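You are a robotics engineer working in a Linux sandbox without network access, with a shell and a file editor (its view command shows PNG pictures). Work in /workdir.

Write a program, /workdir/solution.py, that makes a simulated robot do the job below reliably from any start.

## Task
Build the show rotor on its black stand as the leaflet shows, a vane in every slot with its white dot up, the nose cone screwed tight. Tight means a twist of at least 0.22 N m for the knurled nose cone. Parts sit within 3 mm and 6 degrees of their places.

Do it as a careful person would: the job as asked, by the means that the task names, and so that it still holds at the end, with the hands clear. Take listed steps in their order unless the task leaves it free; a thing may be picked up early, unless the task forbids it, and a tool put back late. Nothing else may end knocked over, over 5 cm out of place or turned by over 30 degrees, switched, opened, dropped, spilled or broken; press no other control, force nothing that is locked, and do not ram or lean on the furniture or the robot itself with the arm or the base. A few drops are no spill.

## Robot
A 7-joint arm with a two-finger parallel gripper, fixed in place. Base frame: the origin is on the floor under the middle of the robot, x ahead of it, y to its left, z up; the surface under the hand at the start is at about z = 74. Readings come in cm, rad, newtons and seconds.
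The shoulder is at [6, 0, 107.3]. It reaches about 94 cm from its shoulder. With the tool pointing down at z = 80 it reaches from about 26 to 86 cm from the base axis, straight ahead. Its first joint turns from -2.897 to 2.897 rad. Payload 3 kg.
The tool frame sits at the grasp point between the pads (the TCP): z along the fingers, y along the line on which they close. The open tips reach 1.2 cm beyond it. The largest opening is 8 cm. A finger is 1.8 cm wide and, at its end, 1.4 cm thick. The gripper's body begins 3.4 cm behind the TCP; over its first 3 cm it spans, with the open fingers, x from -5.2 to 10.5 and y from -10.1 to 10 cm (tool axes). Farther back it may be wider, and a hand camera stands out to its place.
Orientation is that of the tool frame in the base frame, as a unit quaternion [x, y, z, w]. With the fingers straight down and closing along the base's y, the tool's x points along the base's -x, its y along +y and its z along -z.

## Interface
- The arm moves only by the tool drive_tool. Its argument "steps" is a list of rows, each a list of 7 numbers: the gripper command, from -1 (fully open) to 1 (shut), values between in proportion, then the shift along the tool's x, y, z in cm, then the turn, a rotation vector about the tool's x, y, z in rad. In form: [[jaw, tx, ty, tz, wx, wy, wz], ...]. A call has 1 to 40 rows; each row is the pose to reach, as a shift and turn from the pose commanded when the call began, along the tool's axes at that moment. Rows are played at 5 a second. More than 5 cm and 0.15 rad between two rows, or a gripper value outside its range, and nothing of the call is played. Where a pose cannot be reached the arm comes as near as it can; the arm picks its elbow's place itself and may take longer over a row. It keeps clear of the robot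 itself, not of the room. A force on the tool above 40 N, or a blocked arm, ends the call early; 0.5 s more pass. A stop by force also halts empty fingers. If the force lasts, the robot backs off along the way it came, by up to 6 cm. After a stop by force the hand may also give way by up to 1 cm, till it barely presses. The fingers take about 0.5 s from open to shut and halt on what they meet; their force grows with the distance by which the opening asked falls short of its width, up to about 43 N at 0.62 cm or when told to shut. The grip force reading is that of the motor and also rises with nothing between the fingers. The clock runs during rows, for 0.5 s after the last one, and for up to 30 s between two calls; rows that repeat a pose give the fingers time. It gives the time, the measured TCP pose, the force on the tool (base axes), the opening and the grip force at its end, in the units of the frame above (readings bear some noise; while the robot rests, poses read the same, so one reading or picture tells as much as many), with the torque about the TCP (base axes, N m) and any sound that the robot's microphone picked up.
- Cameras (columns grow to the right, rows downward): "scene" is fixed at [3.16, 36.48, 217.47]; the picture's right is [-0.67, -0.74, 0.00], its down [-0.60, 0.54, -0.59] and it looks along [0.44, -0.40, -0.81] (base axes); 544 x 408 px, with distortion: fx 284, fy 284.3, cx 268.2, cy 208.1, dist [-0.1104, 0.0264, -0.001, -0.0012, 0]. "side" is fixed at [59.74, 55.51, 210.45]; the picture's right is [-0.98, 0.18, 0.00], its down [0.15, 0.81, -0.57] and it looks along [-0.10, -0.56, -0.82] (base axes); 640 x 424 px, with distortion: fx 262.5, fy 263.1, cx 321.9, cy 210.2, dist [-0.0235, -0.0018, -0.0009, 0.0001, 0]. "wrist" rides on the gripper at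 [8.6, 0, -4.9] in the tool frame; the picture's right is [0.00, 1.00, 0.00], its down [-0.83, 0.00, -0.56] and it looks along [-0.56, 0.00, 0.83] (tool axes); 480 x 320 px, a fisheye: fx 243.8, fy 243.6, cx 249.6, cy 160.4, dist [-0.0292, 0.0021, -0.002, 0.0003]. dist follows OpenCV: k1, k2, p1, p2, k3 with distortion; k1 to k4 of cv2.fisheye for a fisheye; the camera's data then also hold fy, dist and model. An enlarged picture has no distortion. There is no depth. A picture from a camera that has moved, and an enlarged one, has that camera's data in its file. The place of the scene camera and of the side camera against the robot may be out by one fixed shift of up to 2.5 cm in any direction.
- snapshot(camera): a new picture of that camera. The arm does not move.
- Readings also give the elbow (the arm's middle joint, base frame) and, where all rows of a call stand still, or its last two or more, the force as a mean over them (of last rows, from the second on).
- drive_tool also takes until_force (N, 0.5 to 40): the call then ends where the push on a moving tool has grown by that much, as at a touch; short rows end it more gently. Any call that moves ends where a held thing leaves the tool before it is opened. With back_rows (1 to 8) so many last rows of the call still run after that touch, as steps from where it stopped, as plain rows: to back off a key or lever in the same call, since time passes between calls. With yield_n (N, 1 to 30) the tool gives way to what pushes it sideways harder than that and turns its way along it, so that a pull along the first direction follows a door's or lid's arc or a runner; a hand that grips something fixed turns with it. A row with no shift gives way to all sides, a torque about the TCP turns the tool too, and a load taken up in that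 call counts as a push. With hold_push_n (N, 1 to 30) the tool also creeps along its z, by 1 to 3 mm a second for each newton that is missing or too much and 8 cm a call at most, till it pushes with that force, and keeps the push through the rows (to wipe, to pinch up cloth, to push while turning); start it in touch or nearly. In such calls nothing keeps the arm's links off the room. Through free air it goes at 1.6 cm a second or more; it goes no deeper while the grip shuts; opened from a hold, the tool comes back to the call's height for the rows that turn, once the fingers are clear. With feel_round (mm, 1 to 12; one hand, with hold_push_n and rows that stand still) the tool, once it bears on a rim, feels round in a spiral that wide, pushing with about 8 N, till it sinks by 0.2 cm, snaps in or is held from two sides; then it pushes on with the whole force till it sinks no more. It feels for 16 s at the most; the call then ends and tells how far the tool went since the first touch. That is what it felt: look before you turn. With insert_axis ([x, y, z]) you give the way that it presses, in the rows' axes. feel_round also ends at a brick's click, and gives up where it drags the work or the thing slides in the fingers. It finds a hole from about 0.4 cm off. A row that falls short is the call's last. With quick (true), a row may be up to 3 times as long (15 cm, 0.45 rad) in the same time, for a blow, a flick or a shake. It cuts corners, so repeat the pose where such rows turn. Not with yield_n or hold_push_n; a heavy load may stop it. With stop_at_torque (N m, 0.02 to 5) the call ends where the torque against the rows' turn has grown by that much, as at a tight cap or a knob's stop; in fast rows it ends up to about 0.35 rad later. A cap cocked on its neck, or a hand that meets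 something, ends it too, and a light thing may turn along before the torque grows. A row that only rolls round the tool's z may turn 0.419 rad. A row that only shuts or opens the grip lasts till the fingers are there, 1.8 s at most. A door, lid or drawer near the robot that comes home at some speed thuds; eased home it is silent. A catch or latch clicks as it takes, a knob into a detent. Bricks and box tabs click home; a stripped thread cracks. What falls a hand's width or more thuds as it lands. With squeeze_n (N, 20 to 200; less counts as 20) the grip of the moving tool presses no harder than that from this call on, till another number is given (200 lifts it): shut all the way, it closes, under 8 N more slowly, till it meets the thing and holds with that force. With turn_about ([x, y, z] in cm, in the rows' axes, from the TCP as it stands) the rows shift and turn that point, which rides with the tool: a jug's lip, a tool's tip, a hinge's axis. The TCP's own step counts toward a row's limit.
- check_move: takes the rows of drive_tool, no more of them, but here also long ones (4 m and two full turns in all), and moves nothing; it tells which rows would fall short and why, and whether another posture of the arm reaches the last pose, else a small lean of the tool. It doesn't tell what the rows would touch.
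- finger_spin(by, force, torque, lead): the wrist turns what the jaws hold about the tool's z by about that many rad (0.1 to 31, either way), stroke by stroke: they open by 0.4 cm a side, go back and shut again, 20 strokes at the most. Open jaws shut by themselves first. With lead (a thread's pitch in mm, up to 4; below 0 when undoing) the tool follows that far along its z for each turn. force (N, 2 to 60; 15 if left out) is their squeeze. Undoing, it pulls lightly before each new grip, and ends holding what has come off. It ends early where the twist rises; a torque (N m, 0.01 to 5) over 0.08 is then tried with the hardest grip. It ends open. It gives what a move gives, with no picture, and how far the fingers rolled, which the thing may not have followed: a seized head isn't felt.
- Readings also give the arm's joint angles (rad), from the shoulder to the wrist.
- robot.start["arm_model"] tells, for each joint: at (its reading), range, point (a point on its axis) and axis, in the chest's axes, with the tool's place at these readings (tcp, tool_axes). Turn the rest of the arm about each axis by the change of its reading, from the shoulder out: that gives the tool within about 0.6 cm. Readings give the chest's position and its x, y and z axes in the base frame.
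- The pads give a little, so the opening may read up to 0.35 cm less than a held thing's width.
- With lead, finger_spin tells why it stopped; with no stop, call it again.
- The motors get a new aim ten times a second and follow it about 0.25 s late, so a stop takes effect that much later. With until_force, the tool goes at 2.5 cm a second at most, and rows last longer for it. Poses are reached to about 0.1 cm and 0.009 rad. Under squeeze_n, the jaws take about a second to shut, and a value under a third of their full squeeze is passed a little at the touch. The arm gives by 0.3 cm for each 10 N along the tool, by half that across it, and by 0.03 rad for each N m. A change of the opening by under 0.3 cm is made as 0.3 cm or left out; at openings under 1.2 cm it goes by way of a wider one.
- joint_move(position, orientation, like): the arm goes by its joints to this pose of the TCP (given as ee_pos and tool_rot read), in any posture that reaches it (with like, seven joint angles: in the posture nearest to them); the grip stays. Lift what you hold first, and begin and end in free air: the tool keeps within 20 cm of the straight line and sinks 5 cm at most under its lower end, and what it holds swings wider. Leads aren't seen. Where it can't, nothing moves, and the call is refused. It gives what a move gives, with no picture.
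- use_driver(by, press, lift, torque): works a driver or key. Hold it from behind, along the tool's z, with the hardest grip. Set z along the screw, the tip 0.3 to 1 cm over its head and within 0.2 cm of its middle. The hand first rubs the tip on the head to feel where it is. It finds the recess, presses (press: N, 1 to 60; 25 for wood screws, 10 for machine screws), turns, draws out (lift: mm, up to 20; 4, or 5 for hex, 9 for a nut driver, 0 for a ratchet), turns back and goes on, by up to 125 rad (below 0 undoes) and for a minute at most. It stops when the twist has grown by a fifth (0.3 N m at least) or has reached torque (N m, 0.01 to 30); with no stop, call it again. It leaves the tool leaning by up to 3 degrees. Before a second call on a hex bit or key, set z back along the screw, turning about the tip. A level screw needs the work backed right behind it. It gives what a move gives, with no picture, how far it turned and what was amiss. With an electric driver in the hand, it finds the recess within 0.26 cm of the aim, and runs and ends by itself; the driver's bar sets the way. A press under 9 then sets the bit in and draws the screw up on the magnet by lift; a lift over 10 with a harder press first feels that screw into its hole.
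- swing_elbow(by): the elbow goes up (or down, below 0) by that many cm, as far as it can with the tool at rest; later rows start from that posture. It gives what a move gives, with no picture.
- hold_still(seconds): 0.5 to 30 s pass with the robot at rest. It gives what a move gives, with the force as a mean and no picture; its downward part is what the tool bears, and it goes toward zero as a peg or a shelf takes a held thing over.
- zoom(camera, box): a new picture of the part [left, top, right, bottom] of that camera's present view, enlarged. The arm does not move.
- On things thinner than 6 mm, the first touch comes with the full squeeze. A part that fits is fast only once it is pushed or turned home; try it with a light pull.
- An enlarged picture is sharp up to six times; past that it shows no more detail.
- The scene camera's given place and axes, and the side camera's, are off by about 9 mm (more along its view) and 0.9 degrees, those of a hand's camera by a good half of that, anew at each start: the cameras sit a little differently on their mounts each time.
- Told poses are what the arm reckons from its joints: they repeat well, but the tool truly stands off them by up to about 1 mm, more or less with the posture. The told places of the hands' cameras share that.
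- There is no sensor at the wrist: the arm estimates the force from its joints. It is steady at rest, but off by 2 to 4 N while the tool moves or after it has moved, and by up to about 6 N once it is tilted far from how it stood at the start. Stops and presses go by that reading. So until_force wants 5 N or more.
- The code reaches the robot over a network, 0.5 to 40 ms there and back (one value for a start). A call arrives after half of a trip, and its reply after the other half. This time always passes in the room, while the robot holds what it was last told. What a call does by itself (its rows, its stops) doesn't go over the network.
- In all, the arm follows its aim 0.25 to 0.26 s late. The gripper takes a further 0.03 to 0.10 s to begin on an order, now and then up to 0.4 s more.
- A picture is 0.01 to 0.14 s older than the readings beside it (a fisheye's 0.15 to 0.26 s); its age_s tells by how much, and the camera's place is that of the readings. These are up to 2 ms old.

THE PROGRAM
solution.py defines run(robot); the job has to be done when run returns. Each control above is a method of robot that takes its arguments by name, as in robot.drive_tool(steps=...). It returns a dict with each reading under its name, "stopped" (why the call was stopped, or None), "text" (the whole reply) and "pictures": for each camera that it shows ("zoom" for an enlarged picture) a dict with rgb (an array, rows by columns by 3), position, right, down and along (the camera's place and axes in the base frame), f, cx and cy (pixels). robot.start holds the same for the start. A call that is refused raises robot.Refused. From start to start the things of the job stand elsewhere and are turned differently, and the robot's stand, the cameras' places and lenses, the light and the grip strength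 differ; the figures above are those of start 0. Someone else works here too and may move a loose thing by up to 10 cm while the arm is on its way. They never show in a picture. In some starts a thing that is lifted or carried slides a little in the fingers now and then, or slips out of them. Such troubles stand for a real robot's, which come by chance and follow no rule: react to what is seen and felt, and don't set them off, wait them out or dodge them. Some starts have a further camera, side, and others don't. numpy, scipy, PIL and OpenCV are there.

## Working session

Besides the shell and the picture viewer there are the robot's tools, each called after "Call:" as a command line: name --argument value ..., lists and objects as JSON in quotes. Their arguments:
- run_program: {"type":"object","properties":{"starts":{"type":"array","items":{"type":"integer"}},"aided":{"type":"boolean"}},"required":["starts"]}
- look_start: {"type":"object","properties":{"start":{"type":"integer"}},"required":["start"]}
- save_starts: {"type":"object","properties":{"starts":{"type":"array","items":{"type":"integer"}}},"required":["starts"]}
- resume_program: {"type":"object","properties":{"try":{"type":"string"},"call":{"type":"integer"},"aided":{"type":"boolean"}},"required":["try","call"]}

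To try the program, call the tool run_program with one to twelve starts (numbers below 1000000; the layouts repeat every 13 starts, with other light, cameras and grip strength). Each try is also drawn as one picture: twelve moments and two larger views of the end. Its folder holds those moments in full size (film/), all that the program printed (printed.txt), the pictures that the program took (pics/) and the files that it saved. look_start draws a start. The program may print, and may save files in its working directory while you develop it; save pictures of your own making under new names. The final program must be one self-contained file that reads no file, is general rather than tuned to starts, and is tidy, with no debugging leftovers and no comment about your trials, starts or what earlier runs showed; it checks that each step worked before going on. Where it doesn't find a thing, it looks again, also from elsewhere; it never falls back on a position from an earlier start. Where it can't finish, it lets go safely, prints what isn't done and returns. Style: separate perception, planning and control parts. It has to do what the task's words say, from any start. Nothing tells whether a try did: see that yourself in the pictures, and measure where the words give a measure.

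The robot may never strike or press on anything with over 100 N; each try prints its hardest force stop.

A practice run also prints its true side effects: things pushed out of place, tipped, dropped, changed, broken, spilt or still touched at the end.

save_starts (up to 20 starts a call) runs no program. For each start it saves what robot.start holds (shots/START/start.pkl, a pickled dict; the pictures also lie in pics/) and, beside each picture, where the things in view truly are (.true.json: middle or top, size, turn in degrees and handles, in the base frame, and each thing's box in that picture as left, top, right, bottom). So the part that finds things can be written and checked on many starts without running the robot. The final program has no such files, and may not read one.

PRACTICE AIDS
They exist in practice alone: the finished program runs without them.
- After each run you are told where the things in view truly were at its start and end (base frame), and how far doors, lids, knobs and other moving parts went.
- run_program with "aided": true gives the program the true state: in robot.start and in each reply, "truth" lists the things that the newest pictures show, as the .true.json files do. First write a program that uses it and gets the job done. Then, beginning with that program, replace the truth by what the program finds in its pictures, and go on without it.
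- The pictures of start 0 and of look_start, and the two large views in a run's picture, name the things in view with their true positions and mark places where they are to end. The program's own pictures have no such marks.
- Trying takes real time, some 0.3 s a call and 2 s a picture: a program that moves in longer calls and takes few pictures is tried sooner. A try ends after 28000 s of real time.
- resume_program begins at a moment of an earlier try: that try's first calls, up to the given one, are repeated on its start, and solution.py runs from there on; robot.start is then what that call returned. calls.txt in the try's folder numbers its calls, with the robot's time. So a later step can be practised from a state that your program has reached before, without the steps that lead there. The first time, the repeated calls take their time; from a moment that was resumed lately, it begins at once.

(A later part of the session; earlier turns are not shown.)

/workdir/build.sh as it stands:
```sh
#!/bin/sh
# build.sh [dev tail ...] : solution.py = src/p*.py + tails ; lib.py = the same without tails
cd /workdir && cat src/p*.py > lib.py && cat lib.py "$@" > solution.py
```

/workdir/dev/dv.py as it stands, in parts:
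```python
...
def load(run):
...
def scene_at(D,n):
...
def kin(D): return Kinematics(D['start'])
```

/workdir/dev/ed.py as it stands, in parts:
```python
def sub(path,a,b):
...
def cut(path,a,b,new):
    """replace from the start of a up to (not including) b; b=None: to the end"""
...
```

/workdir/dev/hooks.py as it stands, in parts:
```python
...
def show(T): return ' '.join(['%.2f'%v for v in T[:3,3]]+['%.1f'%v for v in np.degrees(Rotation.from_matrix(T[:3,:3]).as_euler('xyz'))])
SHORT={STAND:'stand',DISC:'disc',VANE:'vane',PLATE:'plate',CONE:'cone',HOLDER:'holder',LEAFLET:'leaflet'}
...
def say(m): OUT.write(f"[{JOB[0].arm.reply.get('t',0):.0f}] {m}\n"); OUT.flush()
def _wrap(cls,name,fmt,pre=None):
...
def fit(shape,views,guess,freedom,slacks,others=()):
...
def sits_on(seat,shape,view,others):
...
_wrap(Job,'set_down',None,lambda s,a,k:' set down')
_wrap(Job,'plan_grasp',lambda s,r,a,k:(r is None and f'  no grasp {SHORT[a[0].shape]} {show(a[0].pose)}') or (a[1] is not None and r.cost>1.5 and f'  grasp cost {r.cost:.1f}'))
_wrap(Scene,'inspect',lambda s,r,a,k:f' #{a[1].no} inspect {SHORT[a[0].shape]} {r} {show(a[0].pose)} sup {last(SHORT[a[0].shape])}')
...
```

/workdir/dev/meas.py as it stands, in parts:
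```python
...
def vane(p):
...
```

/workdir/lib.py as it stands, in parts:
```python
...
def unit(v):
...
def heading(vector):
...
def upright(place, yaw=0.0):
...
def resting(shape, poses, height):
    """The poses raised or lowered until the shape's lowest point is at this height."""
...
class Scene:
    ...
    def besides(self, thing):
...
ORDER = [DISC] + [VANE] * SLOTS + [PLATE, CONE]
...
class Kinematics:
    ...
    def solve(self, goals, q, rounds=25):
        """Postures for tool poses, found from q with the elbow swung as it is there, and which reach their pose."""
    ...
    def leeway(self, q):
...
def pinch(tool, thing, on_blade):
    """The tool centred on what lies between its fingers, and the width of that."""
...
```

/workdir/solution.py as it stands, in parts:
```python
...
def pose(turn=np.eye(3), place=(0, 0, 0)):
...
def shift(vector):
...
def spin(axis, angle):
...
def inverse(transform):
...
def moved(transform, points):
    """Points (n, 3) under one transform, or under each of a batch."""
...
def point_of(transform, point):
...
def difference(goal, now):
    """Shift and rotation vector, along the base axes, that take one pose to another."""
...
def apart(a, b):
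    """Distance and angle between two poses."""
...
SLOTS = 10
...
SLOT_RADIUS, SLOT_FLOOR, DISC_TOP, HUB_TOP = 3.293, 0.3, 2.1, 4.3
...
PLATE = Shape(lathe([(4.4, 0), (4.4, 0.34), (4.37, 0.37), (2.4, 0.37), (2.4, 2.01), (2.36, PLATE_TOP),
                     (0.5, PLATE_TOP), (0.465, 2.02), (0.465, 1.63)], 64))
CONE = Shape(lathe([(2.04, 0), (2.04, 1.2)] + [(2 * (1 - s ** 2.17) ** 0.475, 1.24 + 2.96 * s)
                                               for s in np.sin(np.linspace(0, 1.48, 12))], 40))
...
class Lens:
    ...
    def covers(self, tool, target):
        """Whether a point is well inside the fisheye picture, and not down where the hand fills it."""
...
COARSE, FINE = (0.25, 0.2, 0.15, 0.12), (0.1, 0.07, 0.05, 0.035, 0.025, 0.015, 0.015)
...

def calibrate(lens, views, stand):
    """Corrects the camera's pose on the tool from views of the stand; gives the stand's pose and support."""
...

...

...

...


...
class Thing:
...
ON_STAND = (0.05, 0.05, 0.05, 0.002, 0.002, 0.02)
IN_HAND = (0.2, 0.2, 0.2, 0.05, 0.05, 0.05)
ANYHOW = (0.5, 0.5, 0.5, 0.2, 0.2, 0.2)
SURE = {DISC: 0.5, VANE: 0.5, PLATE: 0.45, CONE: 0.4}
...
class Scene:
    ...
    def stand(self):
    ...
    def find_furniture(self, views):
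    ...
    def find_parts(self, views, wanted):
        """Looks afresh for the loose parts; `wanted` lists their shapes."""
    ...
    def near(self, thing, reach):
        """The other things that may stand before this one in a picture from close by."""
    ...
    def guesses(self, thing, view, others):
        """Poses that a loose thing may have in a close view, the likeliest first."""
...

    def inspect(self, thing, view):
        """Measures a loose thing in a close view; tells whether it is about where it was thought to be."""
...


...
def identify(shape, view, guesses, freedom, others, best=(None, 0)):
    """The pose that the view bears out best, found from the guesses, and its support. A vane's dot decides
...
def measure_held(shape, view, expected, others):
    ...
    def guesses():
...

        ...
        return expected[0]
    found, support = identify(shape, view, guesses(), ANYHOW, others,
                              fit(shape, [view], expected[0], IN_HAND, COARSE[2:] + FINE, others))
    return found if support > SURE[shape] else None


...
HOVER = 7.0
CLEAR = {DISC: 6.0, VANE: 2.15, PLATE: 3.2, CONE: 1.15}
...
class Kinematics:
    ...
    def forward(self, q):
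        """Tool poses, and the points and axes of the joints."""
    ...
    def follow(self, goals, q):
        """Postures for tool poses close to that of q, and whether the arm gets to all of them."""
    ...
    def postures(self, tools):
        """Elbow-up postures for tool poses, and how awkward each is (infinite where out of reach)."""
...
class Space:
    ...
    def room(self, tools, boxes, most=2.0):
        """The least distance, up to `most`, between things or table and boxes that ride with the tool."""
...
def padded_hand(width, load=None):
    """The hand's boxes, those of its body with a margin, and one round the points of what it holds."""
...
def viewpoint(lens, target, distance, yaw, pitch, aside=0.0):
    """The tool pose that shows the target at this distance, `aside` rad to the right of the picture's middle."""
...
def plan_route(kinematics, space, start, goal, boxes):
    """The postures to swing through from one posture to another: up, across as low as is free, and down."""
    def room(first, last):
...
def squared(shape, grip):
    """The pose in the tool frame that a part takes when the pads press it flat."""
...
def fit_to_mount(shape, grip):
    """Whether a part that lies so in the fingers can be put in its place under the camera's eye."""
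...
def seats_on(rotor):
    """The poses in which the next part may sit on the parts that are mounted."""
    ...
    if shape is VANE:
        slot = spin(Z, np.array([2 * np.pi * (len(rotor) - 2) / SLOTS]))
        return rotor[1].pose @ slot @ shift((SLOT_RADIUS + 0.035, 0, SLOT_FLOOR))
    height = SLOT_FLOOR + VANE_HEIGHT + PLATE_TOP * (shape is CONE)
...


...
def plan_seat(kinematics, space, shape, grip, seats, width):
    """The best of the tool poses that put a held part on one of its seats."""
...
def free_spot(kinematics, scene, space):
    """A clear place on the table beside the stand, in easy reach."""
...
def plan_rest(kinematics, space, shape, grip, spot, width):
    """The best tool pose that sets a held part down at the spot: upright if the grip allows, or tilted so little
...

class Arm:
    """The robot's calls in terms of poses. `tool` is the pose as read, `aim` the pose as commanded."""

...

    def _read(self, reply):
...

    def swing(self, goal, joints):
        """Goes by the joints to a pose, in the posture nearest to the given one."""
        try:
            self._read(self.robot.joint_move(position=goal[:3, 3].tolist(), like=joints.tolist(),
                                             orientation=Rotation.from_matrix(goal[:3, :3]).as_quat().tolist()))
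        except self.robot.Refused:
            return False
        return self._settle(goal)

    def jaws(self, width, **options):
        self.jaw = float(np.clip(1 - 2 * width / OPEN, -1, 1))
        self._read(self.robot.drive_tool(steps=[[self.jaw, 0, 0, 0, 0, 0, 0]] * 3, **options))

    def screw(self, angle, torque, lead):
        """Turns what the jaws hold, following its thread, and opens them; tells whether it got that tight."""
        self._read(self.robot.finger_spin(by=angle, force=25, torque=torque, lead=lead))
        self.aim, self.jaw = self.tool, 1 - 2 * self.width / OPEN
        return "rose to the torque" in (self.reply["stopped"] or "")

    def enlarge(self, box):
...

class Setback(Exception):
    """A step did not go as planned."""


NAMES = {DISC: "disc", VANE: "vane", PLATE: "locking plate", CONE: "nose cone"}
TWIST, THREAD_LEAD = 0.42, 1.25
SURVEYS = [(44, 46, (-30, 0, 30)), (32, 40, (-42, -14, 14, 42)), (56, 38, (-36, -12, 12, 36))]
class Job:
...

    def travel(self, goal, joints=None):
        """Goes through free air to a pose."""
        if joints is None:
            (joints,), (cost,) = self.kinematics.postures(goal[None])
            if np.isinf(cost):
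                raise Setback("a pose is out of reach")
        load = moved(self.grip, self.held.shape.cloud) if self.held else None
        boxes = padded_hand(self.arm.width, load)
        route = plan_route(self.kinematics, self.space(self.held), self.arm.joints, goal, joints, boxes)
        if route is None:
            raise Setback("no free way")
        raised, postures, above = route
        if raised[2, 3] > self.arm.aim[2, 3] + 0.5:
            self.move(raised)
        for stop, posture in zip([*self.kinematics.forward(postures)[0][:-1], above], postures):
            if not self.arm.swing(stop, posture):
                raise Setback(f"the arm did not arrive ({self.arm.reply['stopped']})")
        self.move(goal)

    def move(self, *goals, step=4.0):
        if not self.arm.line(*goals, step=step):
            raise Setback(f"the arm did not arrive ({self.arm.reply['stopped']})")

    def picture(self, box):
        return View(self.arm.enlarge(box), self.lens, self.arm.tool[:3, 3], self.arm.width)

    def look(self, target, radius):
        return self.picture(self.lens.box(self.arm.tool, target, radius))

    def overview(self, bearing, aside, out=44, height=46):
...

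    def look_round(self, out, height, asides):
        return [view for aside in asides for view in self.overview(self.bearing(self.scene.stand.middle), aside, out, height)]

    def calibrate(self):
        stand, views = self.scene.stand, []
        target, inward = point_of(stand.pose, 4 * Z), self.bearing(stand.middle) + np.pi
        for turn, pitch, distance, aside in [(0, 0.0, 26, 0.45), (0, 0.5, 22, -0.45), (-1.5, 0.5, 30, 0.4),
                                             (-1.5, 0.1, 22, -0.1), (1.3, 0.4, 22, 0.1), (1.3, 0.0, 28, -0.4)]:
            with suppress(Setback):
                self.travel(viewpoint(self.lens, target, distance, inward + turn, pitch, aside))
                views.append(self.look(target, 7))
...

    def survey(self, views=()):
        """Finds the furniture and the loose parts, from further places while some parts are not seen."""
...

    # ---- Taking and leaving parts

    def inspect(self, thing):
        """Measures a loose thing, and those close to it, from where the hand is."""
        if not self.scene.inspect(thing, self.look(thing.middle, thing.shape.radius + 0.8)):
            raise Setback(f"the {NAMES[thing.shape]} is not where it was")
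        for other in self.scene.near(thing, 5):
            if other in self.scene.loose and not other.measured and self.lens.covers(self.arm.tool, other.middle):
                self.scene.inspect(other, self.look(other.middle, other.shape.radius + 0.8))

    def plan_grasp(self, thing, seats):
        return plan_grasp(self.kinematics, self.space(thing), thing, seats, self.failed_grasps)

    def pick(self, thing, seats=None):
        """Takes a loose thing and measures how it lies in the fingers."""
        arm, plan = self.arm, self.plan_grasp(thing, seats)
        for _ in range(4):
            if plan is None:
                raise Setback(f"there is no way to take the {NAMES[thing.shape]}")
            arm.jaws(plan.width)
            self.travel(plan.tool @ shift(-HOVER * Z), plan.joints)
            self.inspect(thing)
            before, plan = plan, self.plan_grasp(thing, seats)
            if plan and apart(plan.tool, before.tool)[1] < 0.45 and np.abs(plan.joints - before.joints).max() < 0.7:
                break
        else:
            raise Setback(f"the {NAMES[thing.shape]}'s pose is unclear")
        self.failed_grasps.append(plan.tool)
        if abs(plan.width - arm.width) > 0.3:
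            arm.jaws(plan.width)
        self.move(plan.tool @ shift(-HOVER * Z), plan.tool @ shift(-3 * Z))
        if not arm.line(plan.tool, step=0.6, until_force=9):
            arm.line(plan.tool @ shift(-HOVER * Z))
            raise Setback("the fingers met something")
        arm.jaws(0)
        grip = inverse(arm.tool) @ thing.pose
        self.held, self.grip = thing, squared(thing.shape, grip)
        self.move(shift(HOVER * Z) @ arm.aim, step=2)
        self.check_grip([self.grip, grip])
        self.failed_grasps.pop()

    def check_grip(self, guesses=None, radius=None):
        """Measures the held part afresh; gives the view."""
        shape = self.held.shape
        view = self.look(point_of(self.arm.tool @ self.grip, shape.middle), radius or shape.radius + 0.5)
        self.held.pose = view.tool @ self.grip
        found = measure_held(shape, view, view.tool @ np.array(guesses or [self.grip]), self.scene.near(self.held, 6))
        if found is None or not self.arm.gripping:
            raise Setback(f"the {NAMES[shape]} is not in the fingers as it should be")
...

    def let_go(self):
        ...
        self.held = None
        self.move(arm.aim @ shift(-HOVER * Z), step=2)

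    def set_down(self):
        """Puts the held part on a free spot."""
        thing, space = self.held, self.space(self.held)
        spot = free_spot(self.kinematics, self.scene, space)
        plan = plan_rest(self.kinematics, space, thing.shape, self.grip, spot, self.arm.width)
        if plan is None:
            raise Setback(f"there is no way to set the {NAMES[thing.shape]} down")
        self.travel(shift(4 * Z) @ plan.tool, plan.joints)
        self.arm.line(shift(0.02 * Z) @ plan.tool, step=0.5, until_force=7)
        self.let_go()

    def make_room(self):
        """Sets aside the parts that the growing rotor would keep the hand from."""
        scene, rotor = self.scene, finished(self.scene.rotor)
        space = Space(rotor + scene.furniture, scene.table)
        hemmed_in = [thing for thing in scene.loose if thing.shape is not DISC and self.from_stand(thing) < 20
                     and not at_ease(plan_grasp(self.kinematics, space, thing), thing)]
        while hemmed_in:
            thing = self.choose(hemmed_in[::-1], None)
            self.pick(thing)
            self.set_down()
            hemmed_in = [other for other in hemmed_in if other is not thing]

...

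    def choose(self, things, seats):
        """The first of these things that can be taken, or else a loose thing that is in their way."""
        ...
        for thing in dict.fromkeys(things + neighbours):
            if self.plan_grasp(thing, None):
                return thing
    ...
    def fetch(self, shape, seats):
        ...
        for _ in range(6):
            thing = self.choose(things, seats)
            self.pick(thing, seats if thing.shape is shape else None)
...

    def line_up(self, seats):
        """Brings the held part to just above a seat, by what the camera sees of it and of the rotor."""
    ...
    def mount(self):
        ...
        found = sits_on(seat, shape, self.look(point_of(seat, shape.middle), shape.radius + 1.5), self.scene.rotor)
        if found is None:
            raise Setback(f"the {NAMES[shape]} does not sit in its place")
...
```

```bash
cd /workdir && PYTHONPATH=dev python3 - <<'EOF'
from ed import *
sub('p4','''    found, support = identify(shape, view, guesses(), ANYHOW, others,
                              fit(shape, [view], expected[0], IN_HAND, COARSE[2:] + FINE, others))
''','''    found, support = fit(shape, [view], expected[0], IN_HAND, COARSE[2:] + FINE, others)
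    as_expected = np.less(apart(found, expected[0]), (0.25, 0.07)).all() and support > SURE[shape]
    found, support = identify(shape, view, guesses(), ANYHOW, others, (found, support + 0.1 * as_expected))
''')
sub('p5','''        slot = spin(Z, np.array([2 * np.pi * (len(rotor) - 2) / SLOTS]))
        return rotor[1].pose @ slot @ shift((SLOT_RADIUS + 0.035, 0, SLOT_FLOOR))''','''        slots = rotor[1].pose @ spin(Z, 2 * np.pi * np.arange(SLOTS) / SLOTS) @ shift((SLOT_RADIUS + 0.035, 0, SLOT_FLOOR))
        return np.array([slot for slot in slots if all(apart(slot, vane.pose)[0] > 1 for vane in rotor[2:])][:1])''')
sub('p6','''class Arm:
''','''class Setback(Exception):
    """A step did not go as planned."""


class Arm:
''')
cut('p6','    def swing(','    def jaws(','''    def swing(self, goal, joints):
        """Goes by the joints to a pose, in the posture nearest to the given one."""
        self._read(self.robot.joint_move(position=goal[:3, 3].tolist(), like=joints.tolist(),
                                         orientation=Rotation.from_matrix(goal[:3, :3]).as_quat().tolist()))
        return self._settle(goal)

    def expect(self, arrived):
        if not arrived:
            raise Setback(f"the arm did not arrive ({(self.reply['stopped'] or 'it fell short').split(';')[0]})")

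    def reach(self, *goals, step=4.0):
        """Goes straight through the poses, all the way."""
        self.expect(self.line(*goals, step=step))

    def withdraw(self, goal, step=2.0):
        """Goes straight towards a pose, as far as the joints allow."""
        self.expect(self.line(goal, step=step) or not self.reply["stopped"])

''')
cut('p7','class Setback(','NAMES =','')
cut('p7','    def travel(','    def picture(','''    def travel(self, goal, joints=None):
        """Goes through free air to a pose, after rising out of any tight place."""
        arm, space = self.arm, self.space(self.held)
        boxes = padded_hand(arm.width, moved(self.grip, self.held.shape.cloud) if self.held else None)
        for _ in range(3):
            if space.room([arm.tool], boxes, 0.5) < 0.3:
                arm.withdraw(shift(3 * Z) @ arm.aim)
        if joints is None:
            (joints,), (cost,) = self.kinematics.postures(goal[None])
            if np.isinf(cost):
                raise Setback("a pose is out of reach")
        route = plan_route(self.kinematics, space, arm.joints, joints, boxes)
        if route is None:
            raise Setback("no free way")
        for posture in route[:-1]:
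            self.swing(posture)
        self.swing(joints, goal)

    def swing(self, joints, goal=None, halvings=2):
        """Goes to a posture, in shorter legs if the robot refuses."""
        try:
            self.arm.expect(self.arm.swing(self.kinematics.forward(joints[None])[0][0] if goal is None else goal, joints))
        except self.arm.robot.Refused as refusal:
            if not halvings:
                raise Setback(f"a move was refused ({refusal})") from refusal
            self.swing((self.arm.joints + joints) / 2, None, halvings - 1)
            self.swing(joints, goal, halvings - 1)

''')
cut('p7','    def inspect(','    def check_grip(','''    def inspect(self, thing):
        """Measures a loose thing, and those close to it, from where the hand is."""
        if not self.scene.inspect(thing, self.look(thing.middle, thing.shape.radius + 0.8)):
            self.scene.doubts.append(thing.middle)
            raise Setback(f"the {NAMES[thing.shape]} is not where it was")
        for other in self.scene.near(thing, 5):
            if other in self.scene.loose and not other.measured and self.lens.covers(self.arm.tool, other.middle):
                self.scene.inspect(other, self.look(other.middle, other.shape.radius + 0.8))

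    def plan_grasp(self, thing, seats=None, like=None):
        return plan_grasp(self.kinematics, self.space(thing), thing, seats, self.failed_grasps, like)

    def approach(self, thing, seats):
        """Brings the open hand over a loose thing; gives the grasp that suits it as seen from there."""
        plan = self.plan_grasp(thing, seats)
        for _ in range(4):
            if plan is None:
                raise Setback(f"there is no way to take the {NAMES[thing.shape]}")
            self.arm.jaws(plan.width)
            self.travel(plan.hover, plan.joints)
            self.inspect(thing)
            plan = self.plan_grasp(thing, seats, self.arm.tool)
            if plan and apart(plan.tool, self.arm.tool)[1] < 0.45 and self.kinematics.follow([plan.tool], self.arm.joints)[1]:
                return plan
        raise Setback(f"the {NAMES[thing.shape]}'s pose is unclear")

    def pick(self, thing, seats=None):
        """Takes a loose thing and measures how it lies in the fingers."""
        arm, plan = self.arm, self.approach(thing, seats)
        self.failed_grasps.append(plan.tool)
        if abs(plan.width - arm.width) > 0.3:
            arm.jaws(plan.width)
        arm.reach(plan.hover, plan.tool @ shift(-3 * Z))
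        if not arm.line(plan.tool, step=0.6, until_force=9):
            arm.withdraw(plan.hover)
            raise Setback("the fingers met something")
        arm.jaws(0)
        grip = inverse(arm.tool) @ thing.pose
        self.held, self.grip = thing, squared(thing.shape, grip)
        arm.withdraw(shift(HOVER * Z) @ arm.aim)
        self.check_grip([self.grip, grip])
        self.failed_grasps.pop()

''')
sub('p7','''        shape = self.held.shape
        view = self.look(point_of(self.arm.tool @ self.grip, shape.middle), radius or shape.radius + 0.5)''','''        shape = self.held.shape
        if not self.arm.gripping:
            raise Setback(f"the fingers hold no {NAMES[shape]}")
        view = self.look(point_of(self.arm.tool @ self.grip, shape.middle), radius or shape.radius + 0.5)''')
sub('p7','if found is None or not self.arm.gripping:','if found is None:')
sub('p7','self.move(arm.aim @ shift(-HOVER * Z), step=2)','arm.withdraw(arm.aim @ shift(-HOVER * Z))')
cut('p7','    def set_down(','    def make_room(','''    def set_down(self):
        """Puts the held part on a free spot."""
        thing, space = self.held, self.space(self.held)
        spot = free_spot(self.kinematics, self.scene, space)
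        for _ in range(2):
            planned = self.grip
            plan = plan_rest(self.kinematics, space, thing.shape, self.grip, spot, self.arm.width)
            if plan is None:
                raise Setback(f"there is no way to set the {NAMES[thing.shape]} down")
            self.travel(plan.hover, plan.joints)
            with suppress(Setback):
                self.check_grip()
            if not self.has_slid(planned):
                break
        self.arm.line(shift(0.02 * Z) @ plan.tool, step=0.5, until_force=7)
        self.let_go()

    def has_slid(self, grip):
        return np.greater(apart(grip @ shift(self.held.shape.middle), self.grip @ shift(self.held.shape.middle)), (0.3, 0.1)).any()

''')
sub('p7','thing = self.choose(hemmed_in[::-1], None)','thing = self.choose(hemmed_in[::-1])')
sub('p7','def choose(self, things, seats):','def choose(self, things):')
sub('p7','if self.plan_grasp(thing, None):','if self.plan_grasp(thing):')
sub('p7','thing = self.choose(things, seats)','thing = self.choose(things)')
cut('p7','    def line_up(',None,'''    def carry(self, seats):
        """Carries the held part to above one of the seats; gives that seat."""
        for _ in range(3):
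            planned, plan = self.grip, self.plan_seat(seats)
            if not plan:
                break
            self.travel(plan.hover, plan.joints)
            self.check_grip()
            if not self.has_slid(planned):
                return plan.tool @ planned
        raise Setback(f"the {NAMES[self.held.shape]} has turned in the fingers")

    def line_up(self, seat):
        """Brings the held part to just above a seat, by what the camera sees of it and of the rotor. Gives the
        tool's pose for that, and the seat as seen."""
        arm, thing, rotor = self.arm, self.held, self.scene.rotor
        base, above = rotor[0 if thing.shape is DISC else 1], shift(CLEAR[thing.shape] * Z)
        on_base, seen = inverse(base.pose) @ seat, base.pose
        goal = shift(0.4 * Z) @ above @ seat @ inverse(self.grip)
        for _ in range(5):
            arm.line(goal, step=1.0, until_force=10)
            view = self.check_grip(radius=5.0)
            seen, _ = fit(base.shape, [view], seen, ON_STAND, FINE, [other for other in rotor if other is not base] + [thing])
            wanted = above @ seen @ on_base
            goal = wanted @ inverse(thing.pose) @ arm.aim
            gap = difference(wanted, thing.pose)
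            if np.linalg.norm(gap[:2]) < 0.12 and abs(gap[2]) < 0.7 and np.linalg.norm(gap[3:]) < 0.03:
                return goal, seen @ on_base
            if not fit_to_mount(thing.shape, self.grip):
                break
            goal = shift(0.2 * Z) @ goal
        raise Setback(f"the {NAMES[thing.shape]} does not line up")

    def lower(self, seats):
        """Lowers the held part onto a seat; gives that seat."""
        arm, thing = self.arm, self.held
        for _ in range(3):
            goal, seat = self.line_up(self.carry(seats))
            arm.line(goal, shift(-(CLEAR[thing.shape] + 0.1) * Z) @ goal, step=0.4, until_force=10)
            self.check_grip(radius=5.0)
            if thing.pose[2, 3] - seat[2, 3] < (1.05 if thing.shape is CONE else 0.25):
                return seat
            arm.withdraw(shift(2 * Z) @ goal, step=1.0)
            self.check_grip()
        raise Setback(f"the {NAMES[thing.shape]} does not go on")

    def tighten(self, seat):
        """Screws the cone on until the twist has reached its mark twice running, the second time with the
        fingers set low on the knurl."""
        arm, stops, self.held = self.arm, 0, None
        for _ in range(8):
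            stops = stops + 1 if arm.screw(3 if stops else 31, TWIST, THREAD_LEAD) else 0
            if stops == 2:
                return
            if stops and arm.tool[2, 3] > seat[2, 3] + 1.9:
                arm.line(shift((seat[2, 3] + 1.7 - arm.tool[2, 3]) * Z) @ arm.aim, step=0.4, until_force=9)
        raise Setback("the nose cone does not get tight")

    def seated(self, shape, seats, others):
        """The part as it sits on one of the seats, seen from where the hand is; None if none sits there."""
        view = self.look(point_of(seats[0], shape.middle), shape.radius + 1.5)
        found = sits_on(seats[0], shape, view, others)
        return None if found is None else Thing(shape, found if shape is DISC else seats[0])

    def mount(self):
        """Mounts the next part."""
        scene, shape, seats = self.scene, self.missing[0], seats_on(self.scene.rotor)
        self.fetch(shape, seats)
        thing, seat = self.held, self.lower(seats)
        if shape is CONE:
            self.tighten(seat)
            self.arm.withdraw(shift(HOVER * Z) @ self.arm.aim)
        else:
            self.let_go()
        mounted = self.seated(shape, [seat], scene.rotor)
        if mounted is None:
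            raise Setback(f"the {NAMES[shape]} does not sit in its place")
        scene.loose.remove(thing)
        scene.rotor.append(mounted)

    # ---- The whole job

    def free_hand(self):
        """Sets down what is still in the fingers, and opens them."""
        if self.held:
            self.arm.jaws(0)
            if self.arm.gripping:
                with suppress(Setback):
                    self.check_grip()
                self.set_down()
        self.held = None
        self.arm.jaws(max(self.arm.width, 2.0))

    def look_at_rotor(self, turn):
        target = point_of(self.scene.stand.pose, 8 * Z)
        self.travel(viewpoint(self.lens, target, 21, self.bearing(target) + np.pi + turn, 0.35))

    def take_stock(self, attempt):
        """Finds out afresh where the parts are, and whether the next one has come to sit on the rotor."""
        self.free_hand()
        if self.missing[0] in (VANE, PLATE):
            self.look_at_rotor((0, -1.2, 1.2)[attempt % 3])
            mounted = self.seated(self.missing[0], seats_on(self.scene.rotor), self.scene.rotor)
            self.scene.rotor += [mounted] if mounted else []
        self.survey(first=(attempt - 1) // 2)

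    def persist(self, step, tries=10):
        for attempt in range(tries):
            try:
                if attempt and step != self.get_bearings:
                    self.take_stock(attempt)
                return step()
            except Setback as setback:
                print(f"Setback: {setback}.")
        raise Setback("the same step failed again and again")

    def build(self):
        self.persist(self.get_bearings, 3)
        with suppress(Setback):
            self.persist(self.make_room, 5)
        while self.missing:
            self.persist(self.mount)


def run(robot):
    job = Job(robot)
    try:
        job.build()
        print("The rotor is built.")
    except Setback as setback:
        print(f"Gave up: {setback}. Not mounted: {', '.join(NAMES[shape] for shape in job.missing)}.")
    with suppress(Setback):
        job.free_hand()
        job.arm.withdraw(shift(8 * Z) @ job.arm.aim)
''')
cut('p7','    def survey(','    # ---- Taking','''    def survey(self, views=(), first=0):
        """Finds the furniture and the loose parts, from further places while some parts are not seen."""
        surveys = [SURVEYS[(first + k) % len(SURVEYS)] for k in range(len(SURVEYS))]
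        views = list(views) or self.look_round(*surveys[0])
        self.scene.find_furniture(views)
        self.scene.find_parts(views, self.missing)
        for places in surveys[1:]:
            if len(self.scene.loose) < len(self.missing):
                views += self.look_round(*places)
                self.scene.find_parts(views, self.missing)

''')
cut('p7','    def look_round(','    def calibrate(','''    def look_round(self, out, height, asides):
        views = []
        for aside in asides:
            with suppress(Setback):
                views += self.overview(self.bearing(self.scene.stand.middle), aside, out, height)
        if not views:
            raise Setback("the table cannot be overlooked")
        return views

''')
sub('/workdir/dev/hooks.py','''_wrap(Job,'plan_grasp',lambda s,r,a,k:(r is None and f'  no grasp {SHORT[a[0].shape]} {show(a[0].pose)}') or (a[1] is not None and r.cost>1.5 and f'  grasp cost {r.cost:.1f}'))''','''_wrap(Job,'plan_grasp',lambda s,r,a,k:(r is None and f'  no grasp {SHORT[a[0].shape]} {show(a[0].pose)}') or (len(a)>2 and r.cost>1.5 and f'  grasp cost {r.cost:.1f}'))
_sw=Arm.swing
def _swing(self,goal,joints):
    try: return _sw(self,goal,joints)
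    except self.robot.Refused as e: say(f'  REFUSED {str(e)[:150]} from {self.joints.round(2)} to {joints.round(2)}'); raise
Arm.swing=_swing''')
EOF
./build.sh dev/hooks.py && grep -n "self.move\|\.move(" solution.py; cat dev/t15.py
```

```text
from dv import *
D,L=load('010'); st=pickle.load(open('/workdir/shots/0/start.pkl','rb')); K=Kinematics(st)
T=[Thing(SH[n],p) for n,p in D['things']]
for t in T: print(NAMES[t.shape],show(t.pose))
f=[f for f in D['fits'] if f[1]==[31]][-1]
th=min([t for t in T if t.shape is VANE],key=lambda t:np.linalg.norm(t.pose[:3,3]-f[3][:3,3])); th.pose=f[3]
sp=Space([t for t in T if t is not th],D['table'])
seats=T[1].pose[None]@spin(Z,np.pi/5)@shift((SLOT_RADIUS+.045,0,SLOT_FLOOR))
tools,costs,ob=vane_grasps(th,D['table'])
for k in np.argsort(costs)[:4]:
    tool,span=pinch(tools[k],th,ob[k]); grip=squared(VANE,inverse(tool)@th.pose)
    tl=seats@inverse(grip)
    print(costs[k],span,show(inverse(grip)@spin(X,np.pi)),fit_to_mount(VANE,grip),K.postures(tool[None]),K.postures(tl),sp.room(tl,padded_hand(span+1),0.5),[sp.room(tl,padded_hand(span+1)[i:i+1],0.5) for i in range(12)])
```

```bash
cd /workdir && cat > dev/fake.py <<'EOF'
"""fake.py DROP_P SEED layouts... : the job's planning on a kinematic stand-in"""
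from dv import *
import collections
P=float(sys.argv[1]); seed=int(sys.argv[2])
class FArm(Arm):
    def __init__(s,job,start):
        s.job=job; s.jaw=-1; s.width=8; s.joints=np.array(start['joint angles']); s.tool=s.aim=job.kinematics.forward(s.joints[None])[0][0]; s.reply={'stopped':None}
        s.robot=type('R',(),{'Refused':KeyError})
    def line(s,*goals,**k):
        ok=True
        for g in goals:
            K=s.job.kinematics; q,r=K.solve(g[None],s.joints); ok=bool(r[0]) and K.leeway(q)[0]>0
            if not ok: N['short']+=1
            s.joints=np.clip(q[0],K.low,K.high); s.tool=s.aim=g if ok else K.forward(s.joints[None])[0][0]
        return ok
    def swing(s,g,j):
        K=s.job.kinematics; T=K.forward(np.linspace(s.joints,j,20))[0][:,:3,3]
        if T[:,2].min()<min(T[0,2],T[-1,2])-4 or np.linalg.norm(np.cross(T-T[0],unit(T[-1]-T[0])),axis=1).max()>18: N['refused']+=1; raise KeyError('far')
        N['swing']+=1; s.joints=j; s.tool=s.aim=g; return True
    def jaws(s,w): s.jaw=1 if w==0 else 0; s.width=w if w else s.span
    def screw(s,*a): s.jaw=0; return True
class F(Job):
    def __init__(s,D,n):
        s.kinematics=kin(D); s.arm=FArm(s,D['start']); s.lens=D['lens']; s.scene=scene_at(D,n); s.held=s.grip=None; s.failed_grasps=[]
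        s.scene.find_parts([load_[i] for i in range(2,6)],ORDER); s.arm.span=1
    def get_bearings(s): pass
    def inspect(s,t): N['inspect']+=1
    def approach(s,t,seats):
        p=Job.approach(s,t,seats); s.arm.span=pinch(p.tool,t,False)[1]; N['pick']+=1; return p
    def check_grip(s,guesses=None,radius=None):
        t=s.held; t.pose=s.arm.tool@s.grip
        if guesses and t.shape is VANE and rng.random()<P:
            for _ in range(200):
                T=resting(VANE,upright(t.middle+np.r_[rng.normal(size=2)*5,0],rng.uniform(0,7))@spin(X,np.radians(rng.choice([0,90,-90,90,-90,180])))@shift(-VANE.middle),s.scene.table)
                if cKDTree(np.vstack([o.cloud for o in s.scene.besides(t)])).query(moved(T,VANE.cloud))[0].min()>0.15: t.pose=T; break
            s.held=None; s.arm.width=0; N['drop']+=1; raise Setback('drop')
    def let_go(s):
        t=s.held; Job.let_go(s)
        if t.pose[2,3]<s.scene.table+4 and t.shape is VANE:
            c=[resting(VANE,upright(t.middle,heading(t.pose[:3,0]))@spin(X,r)@shift(-VANE.middle),s.scene.table) for r in np.radians([0,90,-90,180])]
            t.pose=min(c,key=lambda T:apart(T,t.pose)[1])
    def line_up(s,seat): g=shift(CLEAR[s.held.shape]*Z)@seat@inverse(s.grip); s.arm.reach(g); return g,seat
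    def seated(s,shape,seats,others): return Thing(shape,seats[0]) if not s.stock else None
    stock=False
    def take_stock(s,a): s.stock=True; Job.take_stock(s,a); s.stock=False
    def survey(s,views=(),first=0): s.picture=lambda b:b; s.look_round(*SURVEYS[first%3])
import io,contextlib
for L_ in map(int,sys.argv[3:]):
    run=f'014_start{L_}' if L_ else '011'; D,load_=load(run); n=int(open(f'/workdir/runs/{run}{"" if L_ else "_start0"}/dev.txt').read().split('survey #')[1].split()[0])+1 if L_ else 12
    N=collections.Counter(); rng=np.random.default_rng(seed*100+L_); job=F(D,n); t0=time.time(); o=io.StringIO()
    try:
        with contextlib.redirect_stdout(o): job.build()
        res='ok'
    except Setback as e: res=f'FAILED {len(job.missing)}'; pickle.dump([(NAMES[t.shape],t.pose,t in job.scene.rotor) for t in job.scene.things],open(f'/tmp/fake{seed}_{L_}.pkl','wb'))
    print(L_,res,dict(N),dict(collections.Counter(l[9:50] for l in o.getvalue().split('\n') if l and 'drop' not in l)),'%.0fs'%(time.time()-t0),flush=True)
EOF
sed -i 's/^SH=dict(\(.*\)); NAMES={v:k for k,v in SH.items()}/SH=dict(\1); NAMES={v:k for k,v in SH.items()}/' dev/dv.py
(python3 dev/fake.py 0 0 0 1 2 3 4 5 6 > /tmp/a 2>&1 &  python3 dev/fake.py 0 0 7 8 9 10 11 12 > /tmp/b 2>&1; wait; cat /tmp/a /tmp/b)
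```

```text
0 ok {'swing': 74, 'inspect': 18, 'pick': 18} {} 28s
1 ok {'swing': 54, 'inspect': 14, 'pick': 14} {} 11s
2 ok {'swing': 67, 'inspect': 18, 'pick': 18} {} 16s
3 ok {'swing': 71, 'inspect': 17, 'pick': 17} {} 14s
4 ok {'swing': 69, 'inspect': 17, 'pick': 17} {} 23s
5 ok {'swing': 54, 'inspect': 14, 'pick': 14} {} 16s
6 ok {'swing': 58, 'inspect': 15, 'pick': 15} {} 18s
7 ok {'swing': 59, 'inspect': 15, 'pick': 15} {} 15s
8 ok {'swing': 63, 'inspect': 15, 'pick': 15} {} 16s
9 ok {'swing': 60, 'inspect': 16, 'pick': 16} {} 18s
10 ok {'swing': 75, 'inspect': 19, 'pick': 19} {} 19s
11 ok {'swing': 58, 'inspect': 15, 'pick': 15} {} 11s
12 ok {'swing': 71, 'inspect': 17, 'pick': 17} {} 25s
```

```bash
cd /workdir
(nohup sh -c 'for s in 1 2; do python3 dev/fake.py 0.25 $s 0 1 2 3 4 5 6 7 8 9 10 11 12; done' > /tmp/fake.txt 2>&1 &)
```

```text
(no output)
```

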